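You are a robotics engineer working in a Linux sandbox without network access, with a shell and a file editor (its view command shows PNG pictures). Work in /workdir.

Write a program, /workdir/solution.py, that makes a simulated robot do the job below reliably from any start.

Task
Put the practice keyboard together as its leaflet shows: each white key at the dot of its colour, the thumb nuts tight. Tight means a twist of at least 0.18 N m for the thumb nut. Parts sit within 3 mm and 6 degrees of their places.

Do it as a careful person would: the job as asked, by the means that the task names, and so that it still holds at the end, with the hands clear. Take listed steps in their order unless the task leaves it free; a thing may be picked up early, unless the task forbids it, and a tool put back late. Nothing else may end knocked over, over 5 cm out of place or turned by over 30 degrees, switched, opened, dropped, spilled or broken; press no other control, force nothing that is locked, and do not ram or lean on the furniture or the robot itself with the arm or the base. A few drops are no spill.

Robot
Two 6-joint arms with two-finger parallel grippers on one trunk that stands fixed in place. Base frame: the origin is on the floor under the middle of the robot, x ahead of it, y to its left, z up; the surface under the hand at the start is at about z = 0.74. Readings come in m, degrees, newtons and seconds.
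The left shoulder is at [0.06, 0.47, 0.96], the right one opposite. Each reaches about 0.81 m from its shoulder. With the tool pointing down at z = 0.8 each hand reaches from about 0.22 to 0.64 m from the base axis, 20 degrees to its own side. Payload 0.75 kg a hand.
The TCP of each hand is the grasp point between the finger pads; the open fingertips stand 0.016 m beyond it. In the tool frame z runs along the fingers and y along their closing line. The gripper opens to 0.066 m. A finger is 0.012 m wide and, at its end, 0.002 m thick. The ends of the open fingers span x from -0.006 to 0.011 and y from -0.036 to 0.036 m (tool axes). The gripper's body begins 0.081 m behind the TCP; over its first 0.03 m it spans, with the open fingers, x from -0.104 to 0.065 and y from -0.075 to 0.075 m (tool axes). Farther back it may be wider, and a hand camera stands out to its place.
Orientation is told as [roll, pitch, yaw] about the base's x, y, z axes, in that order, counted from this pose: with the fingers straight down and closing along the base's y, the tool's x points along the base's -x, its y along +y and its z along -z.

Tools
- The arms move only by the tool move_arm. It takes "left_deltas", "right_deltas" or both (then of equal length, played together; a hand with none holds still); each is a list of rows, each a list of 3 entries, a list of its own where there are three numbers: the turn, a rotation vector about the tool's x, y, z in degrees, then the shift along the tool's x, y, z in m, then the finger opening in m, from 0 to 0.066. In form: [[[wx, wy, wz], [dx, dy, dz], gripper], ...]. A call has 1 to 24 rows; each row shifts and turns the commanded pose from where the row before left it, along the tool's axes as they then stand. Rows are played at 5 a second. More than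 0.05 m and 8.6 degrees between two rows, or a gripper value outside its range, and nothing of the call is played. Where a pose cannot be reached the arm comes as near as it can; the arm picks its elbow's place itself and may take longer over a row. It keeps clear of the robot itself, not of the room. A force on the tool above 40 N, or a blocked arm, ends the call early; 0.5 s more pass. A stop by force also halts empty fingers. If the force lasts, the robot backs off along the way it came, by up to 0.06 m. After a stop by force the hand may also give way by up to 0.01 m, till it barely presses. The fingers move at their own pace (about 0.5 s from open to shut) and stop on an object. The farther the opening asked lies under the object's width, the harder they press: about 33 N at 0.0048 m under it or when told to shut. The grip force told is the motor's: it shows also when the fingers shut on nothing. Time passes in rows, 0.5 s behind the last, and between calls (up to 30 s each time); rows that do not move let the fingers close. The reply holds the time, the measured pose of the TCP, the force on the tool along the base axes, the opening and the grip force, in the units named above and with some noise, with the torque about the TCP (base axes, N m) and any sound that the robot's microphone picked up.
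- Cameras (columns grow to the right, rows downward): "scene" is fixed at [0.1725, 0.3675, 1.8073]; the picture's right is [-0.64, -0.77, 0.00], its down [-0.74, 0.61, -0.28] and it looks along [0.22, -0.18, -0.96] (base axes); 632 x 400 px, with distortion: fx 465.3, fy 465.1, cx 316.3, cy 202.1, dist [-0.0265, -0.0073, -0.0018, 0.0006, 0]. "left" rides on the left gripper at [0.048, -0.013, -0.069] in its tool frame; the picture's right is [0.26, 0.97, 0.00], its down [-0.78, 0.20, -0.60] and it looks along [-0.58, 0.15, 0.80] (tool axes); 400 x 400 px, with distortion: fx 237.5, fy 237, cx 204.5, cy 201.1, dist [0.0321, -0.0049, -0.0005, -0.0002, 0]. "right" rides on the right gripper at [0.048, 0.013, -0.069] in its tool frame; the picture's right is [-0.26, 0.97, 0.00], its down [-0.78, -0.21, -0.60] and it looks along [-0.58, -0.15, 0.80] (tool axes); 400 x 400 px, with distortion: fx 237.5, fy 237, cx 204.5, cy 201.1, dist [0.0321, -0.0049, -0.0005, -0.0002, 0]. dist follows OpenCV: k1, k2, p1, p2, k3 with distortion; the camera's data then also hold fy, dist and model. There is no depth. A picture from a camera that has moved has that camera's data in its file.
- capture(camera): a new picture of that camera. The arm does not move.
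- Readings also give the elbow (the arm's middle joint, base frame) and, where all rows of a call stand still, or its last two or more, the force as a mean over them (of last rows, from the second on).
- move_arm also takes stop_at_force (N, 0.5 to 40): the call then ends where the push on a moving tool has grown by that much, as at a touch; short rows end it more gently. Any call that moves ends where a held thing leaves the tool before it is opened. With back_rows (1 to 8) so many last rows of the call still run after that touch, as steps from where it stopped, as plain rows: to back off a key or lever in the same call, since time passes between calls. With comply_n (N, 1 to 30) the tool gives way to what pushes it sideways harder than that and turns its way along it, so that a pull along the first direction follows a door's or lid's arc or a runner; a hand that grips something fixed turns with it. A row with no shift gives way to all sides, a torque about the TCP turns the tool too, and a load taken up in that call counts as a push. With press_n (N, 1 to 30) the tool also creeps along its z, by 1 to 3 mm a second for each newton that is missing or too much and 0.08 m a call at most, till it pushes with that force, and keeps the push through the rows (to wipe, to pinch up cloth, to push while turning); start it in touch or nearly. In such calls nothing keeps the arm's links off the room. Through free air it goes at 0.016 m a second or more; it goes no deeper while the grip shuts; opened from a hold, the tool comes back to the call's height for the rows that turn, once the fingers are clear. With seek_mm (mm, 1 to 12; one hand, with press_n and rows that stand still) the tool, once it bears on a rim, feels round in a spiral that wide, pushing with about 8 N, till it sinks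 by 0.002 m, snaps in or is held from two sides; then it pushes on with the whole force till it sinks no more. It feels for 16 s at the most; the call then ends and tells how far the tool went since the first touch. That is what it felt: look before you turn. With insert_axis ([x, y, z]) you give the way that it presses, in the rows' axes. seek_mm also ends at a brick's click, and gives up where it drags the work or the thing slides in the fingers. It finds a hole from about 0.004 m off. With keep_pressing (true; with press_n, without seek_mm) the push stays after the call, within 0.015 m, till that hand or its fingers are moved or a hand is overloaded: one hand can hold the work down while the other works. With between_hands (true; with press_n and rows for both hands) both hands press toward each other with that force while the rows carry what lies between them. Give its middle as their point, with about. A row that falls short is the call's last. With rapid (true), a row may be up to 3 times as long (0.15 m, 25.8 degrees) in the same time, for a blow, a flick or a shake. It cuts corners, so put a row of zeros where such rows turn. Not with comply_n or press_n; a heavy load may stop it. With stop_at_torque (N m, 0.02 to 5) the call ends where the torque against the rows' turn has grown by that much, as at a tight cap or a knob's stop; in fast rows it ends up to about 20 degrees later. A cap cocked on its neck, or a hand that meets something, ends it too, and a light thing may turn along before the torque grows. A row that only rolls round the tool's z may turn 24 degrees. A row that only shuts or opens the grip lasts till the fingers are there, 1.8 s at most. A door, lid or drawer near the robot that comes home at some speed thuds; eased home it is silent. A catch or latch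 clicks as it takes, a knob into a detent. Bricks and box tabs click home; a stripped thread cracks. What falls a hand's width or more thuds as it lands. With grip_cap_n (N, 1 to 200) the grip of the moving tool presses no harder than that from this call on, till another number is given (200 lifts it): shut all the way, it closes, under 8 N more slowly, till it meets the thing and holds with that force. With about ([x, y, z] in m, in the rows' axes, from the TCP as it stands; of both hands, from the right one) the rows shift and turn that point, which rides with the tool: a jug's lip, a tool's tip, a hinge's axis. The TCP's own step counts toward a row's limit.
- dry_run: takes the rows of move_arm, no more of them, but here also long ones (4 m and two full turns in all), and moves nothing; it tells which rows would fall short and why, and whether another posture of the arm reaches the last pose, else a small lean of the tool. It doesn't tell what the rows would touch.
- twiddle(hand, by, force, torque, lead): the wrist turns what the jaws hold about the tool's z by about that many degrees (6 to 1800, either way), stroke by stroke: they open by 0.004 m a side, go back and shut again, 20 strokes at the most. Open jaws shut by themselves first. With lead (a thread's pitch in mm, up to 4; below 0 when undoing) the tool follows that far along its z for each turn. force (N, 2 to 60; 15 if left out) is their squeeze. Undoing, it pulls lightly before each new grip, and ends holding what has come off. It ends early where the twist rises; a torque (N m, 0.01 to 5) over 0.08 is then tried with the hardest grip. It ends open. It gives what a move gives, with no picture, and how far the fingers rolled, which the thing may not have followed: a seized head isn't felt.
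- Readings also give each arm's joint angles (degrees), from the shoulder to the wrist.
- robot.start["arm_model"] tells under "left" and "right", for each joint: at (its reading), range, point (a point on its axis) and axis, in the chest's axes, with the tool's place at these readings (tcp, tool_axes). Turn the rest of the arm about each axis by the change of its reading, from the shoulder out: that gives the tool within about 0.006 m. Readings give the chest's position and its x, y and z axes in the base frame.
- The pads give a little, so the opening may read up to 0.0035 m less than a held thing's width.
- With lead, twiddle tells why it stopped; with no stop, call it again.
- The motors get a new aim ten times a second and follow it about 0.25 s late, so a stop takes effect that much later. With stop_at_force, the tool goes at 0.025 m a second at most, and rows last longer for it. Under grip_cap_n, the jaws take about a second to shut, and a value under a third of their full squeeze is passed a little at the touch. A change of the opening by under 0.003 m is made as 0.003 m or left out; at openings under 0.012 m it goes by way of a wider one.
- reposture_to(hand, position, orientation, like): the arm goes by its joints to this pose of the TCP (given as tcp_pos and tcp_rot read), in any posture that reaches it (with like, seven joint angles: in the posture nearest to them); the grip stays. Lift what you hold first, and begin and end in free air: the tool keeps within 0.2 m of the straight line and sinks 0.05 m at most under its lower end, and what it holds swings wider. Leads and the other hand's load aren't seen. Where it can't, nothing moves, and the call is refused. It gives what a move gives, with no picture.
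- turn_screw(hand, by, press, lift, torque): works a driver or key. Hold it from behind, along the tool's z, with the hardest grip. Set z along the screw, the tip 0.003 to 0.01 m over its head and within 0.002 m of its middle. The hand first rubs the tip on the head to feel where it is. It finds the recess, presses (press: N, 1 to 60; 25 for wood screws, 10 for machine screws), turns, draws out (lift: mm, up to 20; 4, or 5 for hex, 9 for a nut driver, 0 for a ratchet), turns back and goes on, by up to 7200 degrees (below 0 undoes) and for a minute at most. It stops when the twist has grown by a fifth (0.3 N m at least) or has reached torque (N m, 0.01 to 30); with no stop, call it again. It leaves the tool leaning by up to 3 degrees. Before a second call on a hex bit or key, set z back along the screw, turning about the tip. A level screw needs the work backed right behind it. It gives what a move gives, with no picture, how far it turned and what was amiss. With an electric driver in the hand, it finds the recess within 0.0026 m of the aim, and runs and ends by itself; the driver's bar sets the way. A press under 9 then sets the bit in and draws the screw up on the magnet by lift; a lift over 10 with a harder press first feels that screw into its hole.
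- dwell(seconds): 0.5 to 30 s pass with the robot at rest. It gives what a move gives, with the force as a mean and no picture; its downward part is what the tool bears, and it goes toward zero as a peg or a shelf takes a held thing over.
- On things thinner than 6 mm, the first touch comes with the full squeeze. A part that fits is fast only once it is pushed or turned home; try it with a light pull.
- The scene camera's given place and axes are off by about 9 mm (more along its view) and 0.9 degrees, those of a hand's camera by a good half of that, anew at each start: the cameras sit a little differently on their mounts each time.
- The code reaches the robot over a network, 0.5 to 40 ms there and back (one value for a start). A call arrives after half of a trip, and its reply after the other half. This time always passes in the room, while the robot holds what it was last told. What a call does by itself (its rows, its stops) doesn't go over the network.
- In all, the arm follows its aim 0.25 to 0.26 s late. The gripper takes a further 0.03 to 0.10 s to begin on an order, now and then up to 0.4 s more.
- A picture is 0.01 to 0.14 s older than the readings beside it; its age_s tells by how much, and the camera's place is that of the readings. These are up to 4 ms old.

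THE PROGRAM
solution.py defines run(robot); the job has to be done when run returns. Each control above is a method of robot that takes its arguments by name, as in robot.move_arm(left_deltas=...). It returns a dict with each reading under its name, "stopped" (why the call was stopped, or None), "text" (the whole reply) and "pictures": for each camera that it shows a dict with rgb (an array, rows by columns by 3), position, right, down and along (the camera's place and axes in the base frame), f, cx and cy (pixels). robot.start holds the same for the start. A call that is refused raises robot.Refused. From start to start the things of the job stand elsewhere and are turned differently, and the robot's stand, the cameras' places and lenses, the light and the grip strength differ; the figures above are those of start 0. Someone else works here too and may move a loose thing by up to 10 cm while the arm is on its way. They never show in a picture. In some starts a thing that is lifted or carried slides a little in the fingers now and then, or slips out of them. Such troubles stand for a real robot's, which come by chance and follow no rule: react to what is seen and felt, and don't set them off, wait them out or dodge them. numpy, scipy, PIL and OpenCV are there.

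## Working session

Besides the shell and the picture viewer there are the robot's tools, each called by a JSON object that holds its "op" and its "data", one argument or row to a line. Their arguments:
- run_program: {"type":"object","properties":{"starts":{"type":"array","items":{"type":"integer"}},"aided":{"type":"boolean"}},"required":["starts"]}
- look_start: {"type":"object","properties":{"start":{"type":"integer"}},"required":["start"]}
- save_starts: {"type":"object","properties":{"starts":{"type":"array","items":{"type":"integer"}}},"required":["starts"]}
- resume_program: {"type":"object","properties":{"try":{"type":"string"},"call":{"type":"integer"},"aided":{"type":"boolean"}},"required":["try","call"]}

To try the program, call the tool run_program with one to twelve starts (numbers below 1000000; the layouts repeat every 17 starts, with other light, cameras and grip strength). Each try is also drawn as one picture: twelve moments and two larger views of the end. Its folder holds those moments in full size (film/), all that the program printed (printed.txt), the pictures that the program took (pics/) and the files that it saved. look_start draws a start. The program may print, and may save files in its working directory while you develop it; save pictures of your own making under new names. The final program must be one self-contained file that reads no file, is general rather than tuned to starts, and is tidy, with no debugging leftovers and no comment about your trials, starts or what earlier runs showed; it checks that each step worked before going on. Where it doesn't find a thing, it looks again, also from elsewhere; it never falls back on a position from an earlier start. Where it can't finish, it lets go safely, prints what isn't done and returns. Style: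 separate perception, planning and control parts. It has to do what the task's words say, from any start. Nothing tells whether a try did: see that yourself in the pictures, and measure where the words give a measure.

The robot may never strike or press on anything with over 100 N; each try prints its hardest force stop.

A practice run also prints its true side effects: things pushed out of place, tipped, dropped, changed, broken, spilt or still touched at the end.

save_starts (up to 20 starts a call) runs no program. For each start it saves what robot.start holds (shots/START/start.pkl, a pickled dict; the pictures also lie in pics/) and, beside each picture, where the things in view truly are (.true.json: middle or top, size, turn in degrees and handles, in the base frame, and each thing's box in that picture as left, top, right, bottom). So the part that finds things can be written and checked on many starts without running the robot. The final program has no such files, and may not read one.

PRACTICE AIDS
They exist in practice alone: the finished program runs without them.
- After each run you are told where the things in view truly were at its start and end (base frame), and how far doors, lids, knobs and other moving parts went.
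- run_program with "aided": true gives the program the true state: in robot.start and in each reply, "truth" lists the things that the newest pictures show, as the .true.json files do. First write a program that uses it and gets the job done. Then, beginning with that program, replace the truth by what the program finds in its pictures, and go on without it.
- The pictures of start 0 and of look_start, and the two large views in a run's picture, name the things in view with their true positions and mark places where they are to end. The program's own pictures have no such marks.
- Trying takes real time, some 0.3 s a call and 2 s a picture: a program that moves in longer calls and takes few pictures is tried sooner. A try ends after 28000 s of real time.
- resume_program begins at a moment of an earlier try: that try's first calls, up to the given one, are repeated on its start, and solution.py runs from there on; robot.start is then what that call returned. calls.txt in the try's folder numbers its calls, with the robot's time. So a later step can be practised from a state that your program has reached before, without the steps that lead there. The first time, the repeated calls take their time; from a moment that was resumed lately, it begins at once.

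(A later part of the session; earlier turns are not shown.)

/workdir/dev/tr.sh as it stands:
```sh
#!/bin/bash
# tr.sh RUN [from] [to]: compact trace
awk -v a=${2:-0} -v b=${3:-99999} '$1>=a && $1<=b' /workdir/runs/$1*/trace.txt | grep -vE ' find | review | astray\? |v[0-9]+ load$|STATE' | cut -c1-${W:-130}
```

{"op": "run_program", "data": {
  "starts": [726,727,728,729,730,731,732,733,734,735,736,737]
}}

```text
start 726: the program ran to its end; ended at 1532 s after 862 calls; force stops 0; side effects: none; picture: runs/048_start726/film.png
truly, at the start (base frame, m): key bed middle [0.421, 0.036, 0.791], turned -90.0 degrees; do key middle [0.429, 0.363, 0.758], turned -90.0 degrees; re key middle [0.43, 0.234, 0.758], turned -90.0 degrees; mi key middle [0.429, 0.449, 0.758], turned -90.0 degrees; fa key middle [0.43, 0.191, 0.758], turned -90.0 degrees; sol key middle [0.43, 0.32, 0.758], turned -90.0 degrees; la key middle [0.429, 0.406, 0.758], turned -90.0 degrees; si key middle [0.43, 0.277, 0.758], turned -90.0 degrees; sharp key middle [0.445, -0.116, 0.763], turned -90.0 degrees; sharp key middle [0.446, -0.155, 0.763], turned -90.0 degrees; sharp key middle [0.501, -0.186, 0.763], turned -86.0 degrees; sharp key middle [0.446, -0.233, 0.763], turned -90.0 degrees; sharp key middle [0.446, -0.272, 0.763], turned -90.0 degrees; cheek block middle [0.434, -0.32, 0.767], turned -90.0 degrees; cheek block middle [0.498, -0.366, 0.767], turned 87.0 degrees; key stop rail middle [0.255, 0.315, 0.757], turned -90.0 degrees
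truly, at the end (base frame, m): key bed middle [0.422, 0.037, 0.791], turned -90.0 degrees; do key middle [0.431, 0.107, 0.785], turned -90.0 degrees; re key middle [0.432, 0.084, 0.785], turned -89.0 degrees; mi key middle [0.432, 0.06, 0.785], turned -90.0 degrees; fa key middle [0.432, 0.037, 0.785], turned -90.0 degrees; sol key middle [0.432, 0.013, 0.785], turned -90.0 degrees; la key middle [0.433, -0.01, 0.785], turned -90.0 degrees; si key middle [0.432, -0.033, 0.785], turned -90.0 degrees; sharp key middle [0.456, -0.025, 0.79], turned -90.0 degrees; sharp key middle [0.454, 0.029, 0.79], turned -89.0 degrees; sharp key middle [0.455, 0.002, 0.79], turned -90.0 degrees; sharp key middle [0.455, 0.098, 0.79], turned -90.0 degrees; sharp key middle [0.454, 0.07, 0.79], turned -90.0 degrees; cheek block middle [0.432, 0.134, 0.784], turned -90.0 degrees; cheek block middle [0.432, -0.061, 0.784], turned -90.0 degrees; key stop rail middle [0.473, 0.037, 0.81], turned -90.0 degrees
A nut holds against 0.37 N m, and is seen 0.9 mm from its place.
A nut holds against 0.35 N m, and is seen 1.7 mm from its place.
The keyboard is put together, and both nuts are tight.

start 727: the program ran to its end; ended at 1943 s after 1007 calls; force stops 0; side effects: none; picture: runs/048_start727/film.png
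truly, at the start (base frame, m): key bed middle [0.486, 0.07, 0.791], turned -89.0 degrees; do key middle [0.49, 0.397, 0.758], turned -89.0 degrees; re key middle [0.492, 0.268, 0.758], turned -89.0 degrees; mi key middle [0.488, 0.483, 0.758], turned -89.0 degrees; fa key middle [0.493, 0.225, 0.758], turned -89.0 degrees; sol key middle [0.491, 0.354, 0.758], turned -89.0 degrees; la key middle [0.489, 0.44, 0.758], turned -89.0 degrees; si key middle [0.491, 0.311, 0.758], turned -89.0 degrees; sharp key middle [0.512, -0.082, 0.763], turned -89.0 degrees; sharp key middle [0.517, -0.11, 0.763], turned 91.0 degrees; sharp key middle [0.513, -0.16, 0.763], turned -89.0 degrees; sharp key middle [0.514, -0.199, 0.763], turned -89.0 degrees; sharp key middle [0.515, -0.238, 0.763], turned -89.0 degrees; cheek block middle [0.503, -0.286, 0.767], turned -89.0 degrees; cheek block middle [0.504, -0.339, 0.767], turned -89.0 degrees; key stop rail middle [0.28, 0.332, 0.757], turned 107.0 degrees
truly, at the end (base frame, m): key bed middle [0.486, 0.069, 0.791], turned -89.0 degrees; do key middle [0.495, 0.139, 0.785], turned -89.0 degrees; re key middle [0.494, 0.116, 0.785], turned -89.0 degrees; mi key middle [0.495, 0.093, 0.785], turned -89.0 degrees; fa key middle [0.496, 0.069, 0.785], turned -89.0 degrees; sol key middle [0.495, 0.046, 0.785], turned -89.0 degrees; la key middle [0.496, 0.022, 0.785], turned -89.0 degrees; si key middle [0.498, -0.002, 0.785], turned -89.0 degrees; sharp key middle [0.518, 0.034, 0.79], turned -89.0 degrees; sharp key middle [0.519, 0.007, 0.79], turned -89.0 degrees; sharp key middle [0.519, 0.061, 0.79], turned -89.0 degrees; sharp key middle [0.517, 0.131, 0.79], turned -89.0 degrees; sharp key middle [0.518, 0.102, 0.79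], turned -89.0 degrees; cheek block middle [0.494, 0.167, 0.784], turned -89.0 degrees; cheek block middle [0.497, -0.029, 0.784], turned -89.0 degrees; key stop rail middle [0.535, 0.07, 0.81], turned -89.0 degrees
A nut holds against 0.42 N m, and is seen 0.1 mm from its place.
A nut holds against 0.48 N m, and is seen 1.0 mm from its place.
The keyboard is put together, and both nuts are tight.

start 728: the program ran to its end; ended at 1877 s after 936 calls; force stops 0; side effects: none; picture: runs/048_start728/film.png
truly, at the start (base frame, m): key bed middle [0.49, 0.012, 0.791], turned -88.0 degrees; do key middle [0.489, 0.339, 0.758], turned -88.0 degrees; re key middle [0.493, 0.21, 0.758], turned -88.0 degrees; mi key middle [0.486, 0.425, 0.758], turned -88.0 degrees; fa key middle [0.495, 0.167, 0.758], turned -88.0 degrees; sol key middle [0.49, 0.296, 0.758], turned -88.0 degrees; la key middle [0.487, 0.382, 0.758], turned -88.0 degrees; si key middle [0.492, 0.253, 0.758], turned -88.0 degrees; sharp key middle [0.518, -0.14, 0.763], turned -88.0 degrees; sharp key middle [0.52, -0.179, 0.763], turned -88.0 degrees; sharp key middle [0.471, -0.215, 0.763], turned -88.0 degrees; sharp key middle [0.522, -0.256, 0.763], turned -88.0 degrees; sharp key middle [0.524, -0.295, 0.763], turned -88.0 degrees; cheek block middle [0.512, -0.344, 0.767], turned -88.0 degrees; cheek block middle [0.514, -0.397, 0.767], turned -88.0 degrees; key stop rail middle [0.292, 0.326, 0.757], turned 72.0 degrees
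truly, at the end (base frame, m): key bed middle [0.491, 0.01, 0.791], turned -89.0 degrees; do key middle [0.5, 0.08, 0.785], turned -88.0 degrees; re key middle [0.5, 0.057, 0.785], turned -88.0 degrees; mi key middle [0.5, 0.033, 0.785], turned -88.0 degrees; fa key middle [0.502, 0.01, 0.785], turned -88.0 degrees; sol key middle [0.501, -0.013, 0.785], turned -89.0 degrees; la key middle [0.502, -0.037, 0.785], turned -89.0 degrees; si key middle [0.502, -0.06, 0.785], turned -89.0 degrees; sharp key middle [0.526, -0.024, 0.79], turned -89.0 degrees; sharp key middle [0.524, 0.002, 0.79], turned -89.0 degrees; sharp key middle [0.523, 0.072, 0.79], turned -88.0 degrees; sharp key middle [0.527, -0.051, 0.79], turned -89.0 degrees; sharp key middle [0.523, 0.043, 0.79], turned -88.0 degrees; cheek block middle [0.499, 0.107, 0.784], turned -89.0 degrees; cheek block middle [0.503, -0.088, 0.784], turned -88.0 degrees; key stop rail middle [0.541, 0.011, 0.81], turned 91.0 degrees
A nut holds against 0.34 N m, and is seen 0.7 mm from its place.
A nut holds against 0.40 N m, and is seen 1.6 mm from its place.
The keyboard is put together, and both nuts are tight.

start 729: the program ran to its end; ended at 3677 s after 2038 calls; force stops 0; side effects: octave nut0 on the floor; picture: runs/048_start729/film.png
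truly, at the start (base frame, m): key bed middle [0.483, 0.158, 0.791], turned -90.0 degrees; do key middle [0.491, 0.485, 0.758], turned -90.0 degrees; re key middle [0.492, 0.356, 0.758], turned -90.0 degrees; mi key middle [0.491, 0.571, 0.758], turned -90.0 degrees; fa key middle [0.492, 0.313, 0.758], turned -90.0 degrees; sol key middle [0.492, 0.442, 0.758], turned -90.0 degrees; la key middle [0.491, 0.528, 0.758], turned -90.0 degrees; si key middle [0.492, 0.399, 0.758], turned -90.0 degrees; sharp key middle [0.507, 0.006, 0.763], turned -90.0 degrees; sharp key middle [0.507, -0.033, 0.763], turned -90.0 degrees; sharp key middle [0.507, -0.072, 0.763], turned -90.0 degrees; sharp key middle [0.508, -0.111, 0.763], turned -90.0 degrees; sharp key middle [0.508, -0.15, 0.763], turned -90.0 degrees; cheek block middle [0.495, -0.198, 0.767], turned -90.0 degrees; cheek block middle [0.497, -0.264, 0.767], turned -79.0 degrees; key stop rail middle [0.317, 0.534, 0.757], turned 101.0 degrees
truly, at the end (base frame, m): key bed middle [0.483, 0.159, 0.791], turned -89.0 degrees; do key middle [0.49, 0.23, 0.785], turned -89.0 degrees; re key middle [0.491, 0.207, 0.785], turned -89.0 degrees; mi key middle [0.491, 0.183, 0.785], turned -88.0 degrees; fa key middle [0.492, 0.159, 0.785], turned -89.0 degrees; sol key middle [0.492, 0.136, 0.785], turned -89.0 degrees; la key middle [0.493, 0.112, 0.785], turned -89.0 degrees; si key middle [0.495, 0.089, 0.785], turned -88.0 degrees; sharp key middle [0.513, 0.221, 0.79], turned -89.0 degrees; sharp key middle [0.514, 0.193, 0.79], turned -89.0 degrees; sharp key middle [0.517, 0.098, 0.79], turned -89.0 degrees; sharp key middle [0.517, 0.125, 0.79], turned -89.0 degrees; sharp key middle [0.516, 0.152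, 0.79], turned -89.0 degrees; cheek block middle [0.49, 0.257, 0.784], turned -89.0 degrees; cheek block middle [0.495, 0.062, 0.784], turned -88.0 degrees; key stop rail middle [0.532, 0.16, 0.81], turned -89.0 degrees
A nut holds against 0.45 N m, and is seen 0.8 mm from its place.
Not done: fit the nut.

start 730: the program ran to its end; ended at 1612 s after 882 calls; force stops 0; side effects: none; picture: runs/048_start730/film.png
truly, at the start (base frame, m): key bed middle [0.452, 0.005, 0.791], turned -91.0 degrees; do key middle [0.467, 0.332, 0.758], turned -91.0 degrees; re key middle [0.465, 0.203, 0.758], turned -91.0 degrees; mi key middle [0.468, 0.418, 0.758], turned -91.0 degrees; fa key middle [0.464, 0.16, 0.758], turned -91.0 degrees; sol key middle [0.466, 0.289, 0.758], turned -91.0 degrees; la key middle [0.467, 0.375, 0.758], turned -91.0 degrees; si key middle [0.465, 0.246, 0.758], turned -91.0 degrees; sharp key middle [0.499, -0.148, 0.763], turned -90.0 degrees; sharp key middle [0.472, -0.186, 0.763], turned -91.0 degrees; sharp key middle [0.471, -0.225, 0.763], turned -91.0 degrees; sharp key middle [0.47, -0.264, 0.763], turned -91.0 degrees; sharp key middle [0.47, -0.303, 0.763], turned -91.0 degrees; cheek block middle [0.456, -0.351, 0.767], turned -91.0 degrees; cheek block middle [0.455, -0.404, 0.767], turned -91.0 degrees; key stop rail middle [0.305, 0.338, 0.757], turned 100.0 degrees
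truly, at the end (base frame, m): key bed middle [0.447, 0.001, 0.791], turned -92.0 degrees; do key middle [0.46, 0.07, 0.785], turned -92.0 degrees; re key middle [0.459, 0.048, 0.785], turned -92.0 degrees; mi key middle [0.458, 0.023, 0.785], turned -91.0 degrees; fa key middle [0.457, 0.0, 0.785], turned -91.0 degrees; sol key middle [0.457, -0.023, 0.785], turned -92.0 degrees; la key middle [0.455, -0.046, 0.785], turned -92.0 degrees; si key middle [0.455, -0.07, 0.785], turned -92.0 degrees; sharp key middle [0.479, -0.062, 0.79], turned -92.0 degrees; sharp key middle [0.48, -0.035, 0.79], turned -92.0 degrees; sharp key middle [0.482, 0.06, 0.79], turned -91.0 degrees; sharp key middle [0.48, -0.009, 0.79], turned -92.0 degrees; sharp key middle [0.481, 0.033, 0.79], turned -92.0 degrees; cheek block middle [0.454, -0.098, 0.784], turned -92.0 degrees; cheek block middle [0.46, 0.098, 0.784], turned -92.0 degrees; key stop rail middle [0.497, 0.0, 0.81], turned 88.0 degrees
A nut holds against 0.33 N m, and is seen 1.0 mm from its place.
A nut holds against 0.39 N m, and is seen 0.8 mm from its place.
The keyboard is put together, and both nuts are tight.

start 731: the program ran to its end; ended at 1825 s after 996 calls; force stops 0; side effects: none; picture: runs/048_start731/film.png
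truly, at the start (base frame, m): key bed middle [0.427, 0.189, 0.791], turned -90.0 degrees; do key middle [0.436, 0.516, 0.758], turned -90.0 degrees; re key middle [0.436, 0.387, 0.758], turned -90.0 degrees; mi key middle [0.435, 0.602, 0.758], turned -90.0 degrees; fa key middle [0.436, 0.344, 0.758], turned -90.0 degrees; sol key middle [0.436, 0.473, 0.758], turned -90.0 degrees; la key middle [0.436, 0.559, 0.758], turned -90.0 degrees; si key middle [0.436, 0.43, 0.758], turned -90.0 degrees; sharp key middle [0.451, 0.037, 0.763], turned -90.0 degrees; sharp key middle [0.451, -0.002, 0.763], turned -90.0 degrees; sharp key middle [0.451, -0.041, 0.763], turned -90.0 degrees; sharp key middle [0.522, -0.08, 0.763], turned -81.0 degrees; sharp key middle [0.451, -0.119, 0.763], turned -90.0 degrees; cheek block middle [0.438, -0.167, 0.767], turned -90.0 degrees; cheek block middle [0.317, -0.216, 0.767], turned -90.0 degrees; key stop rail middle [0.237, 0.36, 0.757], turned 86.0 degrees
truly, at the end (base frame, m): key bed middle [0.431, 0.184, 0.791], turned -89.0 degrees; do key middle [0.44, 0.255, 0.785], turned -90.0 degrees; re key middle [0.44, 0.231, 0.785], turned -89.0 degrees; mi key middle [0.44, 0.207, 0.785], turned -89.0 degrees; fa key middle [0.44, 0.184, 0.785], turned -90.0 degrees; sol key middle [0.44, 0.161, 0.785], turned -90.0 degrees; la key middle [0.442, 0.138, 0.785], turned -89.0 degrees; si key middle [0.44, 0.114, 0.785], turned -90.0 degrees; sharp key middle [0.463, 0.246, 0.79], turned -89.0 degrees; sharp key middle [0.464, 0.217, 0.79], turned -90.0 degrees; sharp key middle [0.464, 0.176, 0.79], turned -89.0 degrees; sharp key middle [0.465, 0.122, 0.79], turned -90.0 degrees; sharp key middle [0.464, 0.149, 0.79],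 turned -90.0 degrees; cheek block middle [0.442, 0.086, 0.784], turned -89.0 degrees; cheek block middle [0.44, 0.282, 0.784], turned -89.0 degrees; key stop rail middle [0.481, 0.184, 0.81], turned 90.0 degrees
A nut holds against 0.55 N m, and is seen 0.9 mm from its place.
A nut holds against 0.37 N m, and is seen 1.5 mm from its place.
The keyboard is put together, and both nuts are tight.

start 732: the program ran to its end; ended at 1662 s after 881 calls; force stops 0; side effects: none; picture: runs/048_start732/film.png
truly, at the start (base frame, m): key bed middle [0.43, 0.1, 0.791], turned -90.0 degrees; do key middle [0.44, 0.427, 0.758], turned -90.0 degrees; re key middle [0.44, 0.298, 0.758], turned -90.0 degrees; mi key middle [0.481, 0.516, 0.758], turned 84.0 degrees; fa key middle [0.44, 0.255, 0.758], turned -90.0 degrees; sol key middle [0.44, 0.384, 0.758], turned -90.0 degrees; la key middle [0.44, 0.47, 0.758], turned -90.0 degrees; si key middle [0.44, 0.341, 0.758], turned -90.0 degrees; sharp key middle [0.515, -0.052, 0.763], turned -97.0 degrees; sharp key middle [0.453, -0.091, 0.763], turned -90.0 degrees; sharp key middle [0.489, -0.133, 0.763], turned 84.0 degrees; sharp key middle [0.453, -0.169, 0.763], turned -90.0 degrees; sharp key middle [0.453, -0.208, 0.763], turned -90.0 degrees; cheek block middle [0.44, -0.256, 0.767], turned -90.0 degrees; cheek block middle [0.311, -0.32, 0.767], turned -94.0 degrees; key stop rail middle [0.265, 0.239, 0.757], turned -94.0 degrees
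truly, at the end (base frame, m): key bed middle [0.43, 0.099, 0.791], turned -90.0 degrees; do key middle [0.439, 0.169, 0.785], turned -90.0 degrees; re key middle [0.44, 0.146, 0.785], turned -90.0 degrees; mi key middle [0.439, 0.123, 0.785], turned -90.0 degrees; fa key middle [0.44, 0.099, 0.785], turned -90.0 degrees; sol key middle [0.44, 0.076, 0.785], turned -90.0 degrees; la key middle [0.439, 0.052, 0.785], turned -90.0 degrees; si key middle [0.439, 0.029, 0.785], turned -90.0 degrees; sharp key middle [0.462, 0.161, 0.79], turned -90.0 degrees; sharp key middle [0.464, 0.064, 0.79], turned -90.0 degrees; sharp key middle [0.463, 0.037, 0.79], turned -90.0 degrees; sharp key middle [0.462, 0.091, 0.79], turned -90.0 degrees; sharp key middle [0.462, 0.132, 0.79], turned -90.0 degrees; cheek block middle [0.44, 0.001, 0.784], turned -90.0 degrees; cheek block middle [0.439, 0.197, 0.784], turned -89.0 degrees; key stop rail middle [0.479, 0.099, 0.81], turned -90.0 degrees
A nut holds against 0.34 N m, and is seen 0.1 mm from its place.
A nut holds against 0.42 N m, and is seen 1.4 mm from its place.
The keyboard is put together, and both nuts are tight.

start 733: the program ran to its end; ended at 2250 s after 1191 calls; force stops 0; side effects: none; picture: runs/048_start733/film.png
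truly, at the start (base frame, m): key bed middle [0.531, 0.067, 0.791], turned -88.0 degrees; do key middle [0.53, 0.395, 0.758], turned -88.0 degrees; re key middle [0.535, 0.266, 0.758], turned -88.0 degrees; mi key middle [0.596, 0.495, 0.758], turned -99.0 degrees; fa key middle [0.536, 0.223, 0.758], turned -88.0 degrees; sol key middle [0.532, 0.352, 0.758], turned -88.0 degrees; la key middle [0.529, 0.438, 0.758], turned -88.0 degrees; si key middle [0.533, 0.309, 0.758], turned -88.0 degrees; sharp key middle [0.599, -0.085, 0.763], turned 93.0 degrees; sharp key middle [0.56, -0.123, 0.763], turned -88.0 degrees; sharp key middle [0.562, -0.162, 0.763], turned -88.0 degrees; sharp key middle [0.553, -0.192, 0.763], turned 95.0 degrees; sharp key middle [0.564, -0.24, 0.763], turned -88.0 degrees; cheek block middle [0.553, -0.288, 0.767], turned -88.0 degrees; cheek block middle [0.555, -0.341, 0.767], turned -88.0 degrees; key stop rail middle [0.32, 0.289, 0.757], turned -84.0 degrees
truly, at the end (base frame, m): key bed middle [0.532, 0.069, 0.791], turned -88.0 degrees; do key middle [0.54, 0.139, 0.785], turned -88.0 degrees; re key middle [0.54, 0.116, 0.785], turned -88.0 degrees; mi key middle [0.541, 0.092, 0.785], turned -88.0 degrees; fa key middle [0.542, 0.069, 0.785], turned -88.0 degrees; sol key middle [0.542, 0.046, 0.785], turned -88.0 degrees; la key middle [0.543, 0.022, 0.785], turned -88.0 degrees; si key middle [0.544, -0.002, 0.785], turned -88.0 degrees; sharp key middle [0.566, 0.007, 0.79], turned -88.0 degrees; sharp key middle [0.565, 0.035, 0.79], turned -88.0 degrees; sharp key middle [0.565, 0.061, 0.79], turned -88.0 degrees; sharp key middle [0.562, 0.131, 0.79], turned -88.0 degrees; sharp key middle [0.563, 0.103, 0.79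], turned -88.0 degrees; cheek block middle [0.544, -0.029, 0.784], turned -88.0 degrees; cheek block middle [0.538, 0.166, 0.784], turned -89.0 degrees; key stop rail middle [0.581, 0.071, 0.81], turned -88.0 degrees
A nut holds against 0.39 N m, and is seen 1.1 mm from its place.
A nut holds against 0.32 N m, and is seen 2.4 mm from its place.
The keyboard is put together, and both nuts are tight.

start 734: the program ran to its end; ended at 1885 s after 1013 calls; force stops 0; side effects: none; picture: runs/048_start734/film.png
truly, at the start (base frame, m): key bed middle [0.448, -0.048, 0.791], turned -92.0 degrees; do key middle [0.468, 0.279, 0.758], turned -92.0 degrees; re key middle [0.464, 0.15, 0.758], turned -92.0 degrees; mi key middle [0.47, 0.365, 0.758], turned -92.0 degrees; fa key middle [0.463, 0.107, 0.758], turned -92.0 degrees; sol key middle [0.466, 0.236, 0.758], turned -92.0 degrees; la key middle [0.446, 0.327, 0.758], turned -90.0 degrees; si key middle [0.465, 0.193, 0.758], turned -92.0 degrees; sharp key middle [0.467, -0.2, 0.763], turned -92.0 degrees; sharp key middle [0.466, -0.239, 0.763], turned -92.0 degrees; sharp key middle [0.465, -0.278, 0.763], turned -92.0 degrees; sharp key middle [0.463, -0.317, 0.763], turned -92.0 degrees; sharp key middle [0.462, -0.356, 0.763], turned -92.0 degrees; cheek block middle [0.421, -0.407, 0.767], turned 90.0 degrees; cheek block middle [0.446, -0.457, 0.767], turned -92.0 degrees; key stop rail middle [0.245, 0.185, 0.757], turned -97.0 degrees
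truly, at the end (base frame, m): key bed middle [0.449, -0.049, 0.791], turned -93.0 degrees; do key middle [0.462, 0.021, 0.785], turned -93.0 degrees; re key middle [0.461, -0.003, 0.785], turned -93.0 degrees; mi key middle [0.46, -0.027, 0.785], turned -93.0 degrees; fa key middle [0.459, -0.05, 0.785], turned -93.0 degrees; sol key middle [0.458, -0.073, 0.785], turned -93.0 degrees; la key middle [0.456, -0.096, 0.785], turned -94.0 degrees; si key middle [0.456, -0.12, 0.785], turned -93.0 degrees; sharp key middle [0.48, -0.086, 0.79], turned -93.0 degrees; sharp key middle [0.481, -0.06, 0.79], turned -93.0 degrees; sharp key middle [0.484, -0.018, 0.79], turned -93.0 degrees; sharp key middle [0.486, 0.01, 0.79], turned -93.0 degrees; sharp key middle [0.478, -0.113, 0.79], turned -93.0 degrees; cheek block middle [0.464, 0.048, 0.784], turned -93.0 degrees; cheek block middle [0.453, -0.147, 0.784], turned -93.0 degrees; key stop rail middle [0.498, -0.052, 0.81], turned -93.0 degrees
A nut holds against 0.44 N m, and is seen 0.6 mm from its place.
A nut holds against 0.39 N m, and is seen 1.4 mm from its place.
The keyboard is put together, and both nuts are tight.

start 735: the program ran to its end; ended at 2051 s after 1107 calls; force stops 0; side effects: none; picture: runs/048_start735/film.png
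truly, at the start (base frame, m): key bed middle [0.443, -0.01, 0.791], turned -92.0 degrees; do key middle [0.463, 0.317, 0.758], turned -92.0 degrees; re key middle [0.459, 0.188, 0.758], turned -92.0 degrees; mi key middle [0.465, 0.403, 0.758], turned -92.0 degrees; fa key middle [0.458, 0.145, 0.758], turned -92.0 degrees; sol key middle [0.461, 0.274, 0.758], turned -92.0 degrees; la key middle [0.464, 0.36, 0.758], turned -92.0 degrees; si key middle [0.46, 0.231, 0.758], turned -92.0 degrees; sharp key middle [0.462, -0.163, 0.763], turned -92.0 degrees; sharp key middle [0.461, -0.202, 0.763], turned -92.0 degrees; sharp key middle [0.46, -0.241, 0.763], turned -92.0 degrees; sharp key middle [0.496, -0.275, 0.763], turned -87.0 degrees; sharp key middle [0.458, -0.318, 0.763], turned -92.0 degrees; cheek block middle [0.443, -0.366, 0.767], turned -92.0 degrees; cheek block middle [0.442, -0.419, 0.767], turned -92.0 degrees; key stop rail middle [0.224, -0.014, 0.756], turned 96.0 degrees
truly, at the end (base frame, m): key bed middle [0.441, -0.007, 0.791], turned -92.0 degrees; do key middle [0.454, 0.063, 0.785], turned -91.0 degrees; re key middle [0.453, 0.039, 0.785], turned -91.0 degrees; mi key middle [0.452, 0.016, 0.785], turned -91.0 degrees; fa key middle [0.451, -0.008, 0.785], turned -91.0 degrees; sol key middle [0.451, -0.031, 0.785], turned -91.0 degrees; la key middle [0.45, -0.054, 0.785], turned -92.0 degrees; si key middle [0.451, -0.078, 0.785], turned -92.0 degrees; sharp key middle [0.475, -0.043, 0.79], turned -91.0 degrees; sharp key middle [0.473, -0.016, 0.79], turned -91.0 degrees; sharp key middle [0.476, 0.053, 0.79], turned -91.0 degrees; sharp key middle [0.474, -0.07, 0.79], turned -92.0 degrees; sharp key middle [0.475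, 0.025, 0.79], turned -92.0 degrees; cheek block middle [0.448, -0.105, 0.784], turned -91.0 degrees; cheek block middle [0.453, 0.09, 0.784], turned -91.0 degrees; key stop rail middle [0.491, -0.009, 0.81], turned 88.0 degrees
A nut holds against 0.43 N m, and is seen 1.2 mm from its place.
A nut holds against 0.39 N m, and is seen 0.5 mm from its place.
The keyboard is put together, and both nuts are tight.

start 736: the program ran to its end; ended at 1685 s after 882 calls; force stops 0; side effects: none; picture: runs/048_start736/film.png
truly, at the start (base frame, m): key bed middle [0.43, 0.1, 0.791], turned -90.0 degrees; do key middle [0.44, 0.427, 0.758], turned -90.0 degrees; re key middle [0.44, 0.298, 0.758], turned -90.0 degrees; mi key middle [0.44, 0.513, 0.758], turned -90.0 degrees; fa key middle [0.44, 0.255, 0.758], turned -90.0 degrees; sol key middle [0.44, 0.384, 0.758], turned -90.0 degrees; la key middle [0.44, 0.47, 0.758], turned -90.0 degrees; si key middle [0.44, 0.341, 0.758], turned -90.0 degrees; sharp key middle [0.453, -0.052, 0.763], turned -90.0 degrees; sharp key middle [0.453, -0.091, 0.763], turned -90.0 degrees; sharp key middle [0.453, -0.13, 0.763], turned -90.0 degrees; sharp key middle [0.453, -0.169, 0.763], turned -90.0 degrees; sharp key middle [0.453, -0.208, 0.763], turned -90.0 degrees; cheek block middle [0.265, -0.279, 0.767], turned 2.0 degrees; cheek block middle [0.44, -0.309, 0.767], turned -90.0 degrees; key stop rail middle [0.262, 0.352, 0.757], turned 93.0 degrees
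truly, at the end (base frame, m): key bed middle [0.43, 0.096, 0.791], turned -89.0 degrees; do key middle [0.438, 0.166, 0.785], turned -89.0 degrees; re key middle [0.438, 0.143, 0.785], turned -89.0 degrees; mi key middle [0.439, 0.12, 0.785], turned -89.0 degrees; fa key middle [0.44, 0.096, 0.785], turned -89.0 degrees; sol key middle [0.44, 0.073, 0.785], turned -89.0 degrees; la key middle [0.44, 0.049, 0.785], turned -89.0 degrees; si key middle [0.441, 0.026, 0.785], turned -89.0 degrees; sharp key middle [0.461, 0.158, 0.79], turned -89.0 degrees; sharp key middle [0.464, 0.034, 0.79], turned -89.0 degrees; sharp key middle [0.464, 0.061, 0.79], turned -89.0 degrees; sharp key middle [0.462, 0.088, 0.79], turned -89.0 degrees; sharp key middle [0.463, 0.129, 0.79], turned -89.0 degrees; cheek block middle [0.438, 0.193, 0.784], turned -89.0 degrees; cheek block middle [0.44, -0.002, 0.784], turned -89.0 degrees; key stop rail middle [0.479, 0.097, 0.81], turned 91.0 degrees
A nut holds against 0.44 N m, and is seen 1.0 mm from its place.
A nut holds against 0.35 N m, and is seen 1.2 mm from its place.
The keyboard is put together, and both nuts are tight.

start 737: the program ran to its end; ended at 2196 s after 1051 calls; force stops 0; side effects: none; picture: runs/048_start737/film.png
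truly, at the start (base frame, m): key bed middle [0.449, 0.056, 0.791], turned -89.0 degrees; do key middle [0.455, 0.383, 0.758], turned -89.0 degrees; re key middle [0.457, 0.254, 0.758], turned -89.0 degrees; mi key middle [0.454, 0.469, 0.758], turned -89.0 degrees; fa key middle [0.457, 0.211, 0.758], turned -89.0 degrees; sol key middle [0.455, 0.34, 0.758], turned -89.0 degrees; la key middle [0.454, 0.426, 0.758], turned -89.0 degrees; si key middle [0.456, 0.297, 0.758], turned -89.0 degrees; sharp key middle [0.474, -0.096, 0.763], turned -89.0 degrees; sharp key middle [0.475, -0.135, 0.763], turned -89.0 degrees; sharp key middle [0.475, -0.174, 0.763], turned -89.0 degrees; sharp key middle [0.476, -0.213, 0.763], turned -89.0 degrees; sharp key middle [0.476, -0.252, 0.763], turned -89.0 degrees; cheek block middle [0.464, -0.3, 0.767], turned -89.0 degrees; cheek block middle [0.464, -0.353, 0.767], turned -89.0 degrees; key stop rail middle [0.288, 0.446, 0.757], turned 110.0 degrees
truly, at the end (base frame, m): key bed middle [0.451, 0.058, 0.791], turned -88.0 degrees; do key middle [0.457, 0.128, 0.785], turned -87.0 degrees; re key middle [0.459, 0.105, 0.785], turned -87.0 degrees; mi key middle [0.46, 0.081, 0.785], turned -87.0 degrees; fa key middle [0.46, 0.058, 0.785], turned -88.0 degrees; sol key middle [0.462, 0.035, 0.785], turned -88.0 degrees; la key middle [0.462, 0.012, 0.785], turned -88.0 degrees; si key middle [0.464, -0.012, 0.785], turned -88.0 degrees; sharp key middle [0.485, 0.024, 0.79], turned -88.0 degrees; sharp key middle [0.483, 0.05, 0.79], turned -88.0 degrees; sharp key middle [0.481, 0.092, 0.79], turned -88.0 degrees; sharp key middle [0.487, -0.003, 0.79], turned -88.0 degrees; sharp key middle [0.482, 0.12,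 0.79], turned -87.0 degrees; cheek block middle [0.464, -0.04, 0.784], turned -88.0 degrees; cheek block middle [0.457, 0.155, 0.784], turned -88.0 degrees; key stop rail middle [0.501, 0.06, 0.81], turned 93.0 degrees
A nut holds against 0.29 N m, and is seen 0.9 mm from its place.
Not done: tighten the nut.
```

```bash
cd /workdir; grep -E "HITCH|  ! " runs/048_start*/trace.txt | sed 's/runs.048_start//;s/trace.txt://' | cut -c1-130
```

```text
726/120 215s HITCH fit the mi is not where it was
727/650 1098s HITCH fit the nut is not where it was
729/609 1017s   ! move_arm stopped in row 7 (left hand): the held thing left the tool; the commanded pose is now the measured one 
729/609 1017s HITCH fit the nut has slipped
729/610 1018s   ! move_arm None heard: thud
729/849 1491s HITCH fit no hand can get at the next part
729/938 1667s HITCH fit no hand can get at the next part
729/1018 1810s HITCH fit no hand can get at the next part
729/1098 1953s HITCH fit no hand can get at the next part
729/1184 2111s HITCH fit no hand can get at the next part
729/1270 2272s HITCH fit no hand can get at the next part
729/1356 2429s HITCH fit no hand can get at the next part
729/1442 2586s HITCH fit no hand can get at the next part
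729/1528 2745s HITCH fit no hand can get at the next part
729/1614 2901s HITCH fit no hand can get at the next part
729/1700 3060s HITCH fit no hand can get at the next part
729/1786 3219s HITCH fit no hand can get at the next part
729/1866 3360s HITCH fit no hand can get at the next part
729/1954 3525s HITCH fit no hand can get at the next part
730/93 174s HITCH fit the re is not where it was
731/592 1035s HITCH fit the cheek binds on its pin
733/184 315s   ! move_arm stopped in row 8 (left hand): the held thing left the tool; the commanded pose is now the measured one s
733/184 315s HITCH fit the left arm did not get through
733/613 1072s   ! move_arm stopped in row 7 (right hand): the held thing left the tool; the commanded pose is now the measured one
733/613 1072s HITCH fit the cheek has slipped
734/98 178s   ! move_arm stopped in row 7 (left hand): the held thing left the tool; the commanded pose is now the measured one st
734/98 178s HITCH fit the re has slipped
734/274 486s HITCH fit the fingers do not get down to the la
734/537 915s   ! move_arm stopped in row 7 (left hand): the held thing left the tool; the commanded pose is now the measured one s
734/537 915s HITCH fit the cheek has slipped
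734/558 956s   ! move_arm stopped in row 6 (left hand): the held thing left the tool; the commanded pose is now the measured one s
734/558 956s HITCH fit the cheek has slipped
734/663 1148s   ! move_arm stopped in row 7 (left hand): the held thing left the tool; the commanded pose is now the measured one 
734/663 1148s HITCH fit the left arm did not get through
734/853 1570s   ! move_arm stopped in row 6 (right hand): the held thing left the tool; the commanded pose is now the measured one
734/853 1570s HITCH fit the nut has slipped
735/251 437s   ! move_arm stopped in row 7 (right hand): the held thing left the tool; the commanded pose is now the measured one 
735/251 437s HITCH fit the right arm did not get through
735/404 720s   ! move_arm stopped in row 6 (left hand): the held thing left the tool; the commanded pose is now the measured one s
735/404 720s HITCH fit the left arm did not get through
735/443 806s HITCH fit the sharp does not go down
735/693 1218s   ! move_arm stopped in row 6 (right hand): the held thing left the tool; the commanded pose is now the measured one
735/693 1218s HITCH fit the rail has slipped
735/947 1706s   ! move_arm stopped in row 6 (right hand): the held thing left the tool; the commanded pose is now the measured one
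735/947 1706s HITCH fit the nut has slipped
737/173 295s HITCH fit the sol is not where it was
737/243 405s   ! move_arm stopped in row 6 (left hand): the held thing left the tool; the commanded pose is now the measured one s
737/243 405s HITCH fit the si has slipped
737/294 488s   ! move_arm stopped in row 6 (right hand): the held thing left the tool; the commanded pose is now the measured one 
737/294 488s HITCH fit the right arm did not get through
737/795 1418s HITCH tighten the fingers do not get down to the nut
737/948 1864s HITCH tighten the hand does not get round the nut
737/955 1886s HITCH tighten the fingers do not get down to the nut
737/964 1914s HITCH tighten the fingers do not get down to the nut
737/972 1941s HITCH tighten the fingers do not get down to the nut
737/981 1970s HITCH tighten the fingers do not get down to the nut
737/990 1998s HITCH tighten the fingers do not get down to the nut
737/1000 2035s HITCH tighten the fingers do not get down to the nut
737/1008 2057s HITCH tighten the fingers do not get down to the nut
737/1016 2085s HITCH tighten the fingers do not get down to the nut
737/1025 2113s HITCH tighten the fingers do not get down to the nut
737/1034 2148s HITCH tighten the fingers do not get down to the nut
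737/1042 2170s HITCH tighten the fingers do not get down to the nut
```

```bash
cd /workdir; grep -h "astray? [1-3]" runs/048_start*/trace.txt | grep -E "0\.[0-2]" | head; echo; grep -n "STATE fit nut" runs/048_start729/trace.txt | head -20; grep -n "STATE tighten\|STATE fit nut" runs/048_start737/trace.txt; cat dev/f.sh dev/nuts.py dev/show.py
```

```text
679:599 997s STATE fit nut real 1263 cpu 111 rss 222
759:707 1204s STATE fit nut real 1446 cpu 157 rss 365
1046:849 1491s STATE fit nut real 1962 cpu 201 rss 365
1105:938 1667s STATE fit nut real 2147 cpu 256 rss 365
1157:1018 1810s STATE fit nut real 2286 cpu 296 rss 365
1209:1098 1953s STATE fit nut real 2430 cpu 335 rss 366
1268:1184 2111s STATE fit nut real 2576 cpu 379 rss 366
1327:1270 2272s STATE fit nut real 2713 cpu 415 rss 366
1387:1356 2429s STATE fit nut real 2843 cpu 459 rss 366
1446:1442 2586s STATE fit nut real 2970 cpu 501 rss 366
1505:1528 2745s STATE fit nut real 3099 cpu 544 rss 366
1564:1614 2901s STATE fit nut real 3222 cpu 584 rss 366
1623:1700 3060s STATE fit nut real 3352 cpu 630 rss 366
1682:1786 3219s STATE fit nut real 3484 cpu 675 rss 368
1734:1866 3360s STATE fit nut real 3602 cpu 713 rss 368
1793:1954 3525s STATE fit nut real 3741 cpu 758 rss 368
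716:626 1060s STATE fit nut real 1293 cpu 119 rss 226
741:650 1102s STATE tighten nut real 1340 cpu 122 rss 226
993:767 1363s STATE fit nut real 1858 cpu 165 rss 226
1028:791 1404s STATE tighten nut real 1905 cpu 171 rss 226
1045:801 1430s STATE tighten nut real 1932 cpu 180 rss 238
1376:952 1875s STATE tighten nut real 2772 cpu 282 rss 238
1393:961 1902s STATE tighten nut real 2794 cpu 290 rss 238
1410:969 1930s STATE tighten nut real 2817 cpu 299 rss 238
1427:978 1958s STATE tighten nut real 2839 cpu 308 rss 238
1444:987 1987s STATE tighten nut real 2861 cpu 316 rss 238
1461:996 2016s STATE tighten nut real 2884 cpu 325 rss 238
1478:1005 2046s STATE tighten nut real 2908 cpu 334 rss 238
1495:1013 2074s STATE tighten nut real 2930 cpu 343 rss 238
1512:1022 2102s STATE tighten nut real 2952 cpu 351 rss 238
1529:1030 2129s STATE tighten nut real 2975 cpu 359 rss 238
1546:1039 2158s STATE tighten nut real 2997 cpu 368 rss 238
#!/bin/bash
# f.sh RUN_startS from to [extra exclude regex]: short trace
W=${W:-105} /workdir/dev/tr.sh $1 $2 $3 | grep -vE "check_place|find_missing| load [a-z]| bed 0|   step${4:+|$4}"; echo ...
import glob,re,sys,numpy as np
for d in sorted(sum([glob.glob('/workdir/runs/%s_start*'%r) for r in sys.argv[1:]],[])):
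    try: L=open(d+'/trace.txt').read().split('\n')
    except: continue
    S=[];cur=None
    for l in L:
        w=l.split()
        if len(w)<3: continue
        if w[2]=='SCREW':
            cur=dict(side=w[3][0],tilt=re.search(r'\| \S+ (\S+)',l).group(1),rng=int(w[-2])-int(w[-1]),tot=0,st=[],first=None,hitch='',n=w[0]);S.append(cur)
        elif cur and w[2]=='turn': cur['tot']+=min(float(w[3]),cur['rng']-(cur['tot']-cur.get('t0',0)))
        elif cur and w[2]=='stroke':
            cur['t0']=cur['tot'];cur['st'].append((float(w[3]),float(w[5]),cur['tot']))
        elif cur and w[2]=='HITCH' and w[3]=='tighten': cur['hitch']=' '.join(w[4:])[:30];cur=None
    s=int(d.split('start')[-1])
    for c in S:
        st=c['st']
        if not st: print(d[-12:],'L%d'%(s%17),c['side'],c['tilt'],c['rng'],'none',c['hitch']);continue
        run=[t for t,g,a in st[:-3]]
        print(d[-12:],'L%d'%(s%17),c['side'],c['tilt'],c['rng'],'n',len(st),'turns %.1f'%(c['tot']/360),'gap %.1f>%.1f'%(st[0][1],st[-1][1]),'run %.2f'%(max(run) if run else 0),'end',[t for t,g,a in st[-2:]],c['hitch'])
# show.py run cols zoom n n n ...   (negative n: no overlay)
from lib import *
L=logged(sys.argv[1]);N=[int(a) for a in sys.argv[4:]];z=float(sys.argv[3])
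sheet([overlay(*revive(L[n]),z,6) if n>0 else cv2.resize(revive(L[-n])[0].rgb,None,fx=z,fy=z,interpolation=cv2.INTER_CUBIC) for n in N],int(sys.argv[2]),'/workdir/pics/a.png',labels=['%d %s'%(abs(n),L[abs(n)]['tag'][:22]) for n in N])
```

```bash
cd /workdir; ls; wc -l src/*
```

```text
__pycache__
dev
mk.sh
old
pics
runs
shots
solution.py
src
start0
    14 src/00_head.py
    79 src/10_space.py
    33 src/15_looks.py
    91 src/20_shapes.py
   117 src/22_kit.py
    80 src/30_kinematics.py
    38 src/32_hand.py
   340 src/40_fit.py
   427 src/45_find.py
   158 src/46_stray.py
    93 src/48_bench.py
   121 src/50_plan.py
   352 src/55_grasp.py
   229 src/70_arm.py
   277 src/75_look.py
   304 src/80_skills.py
    95 src/85_screw.py
   149 src/90_run.py
  2997 total
```

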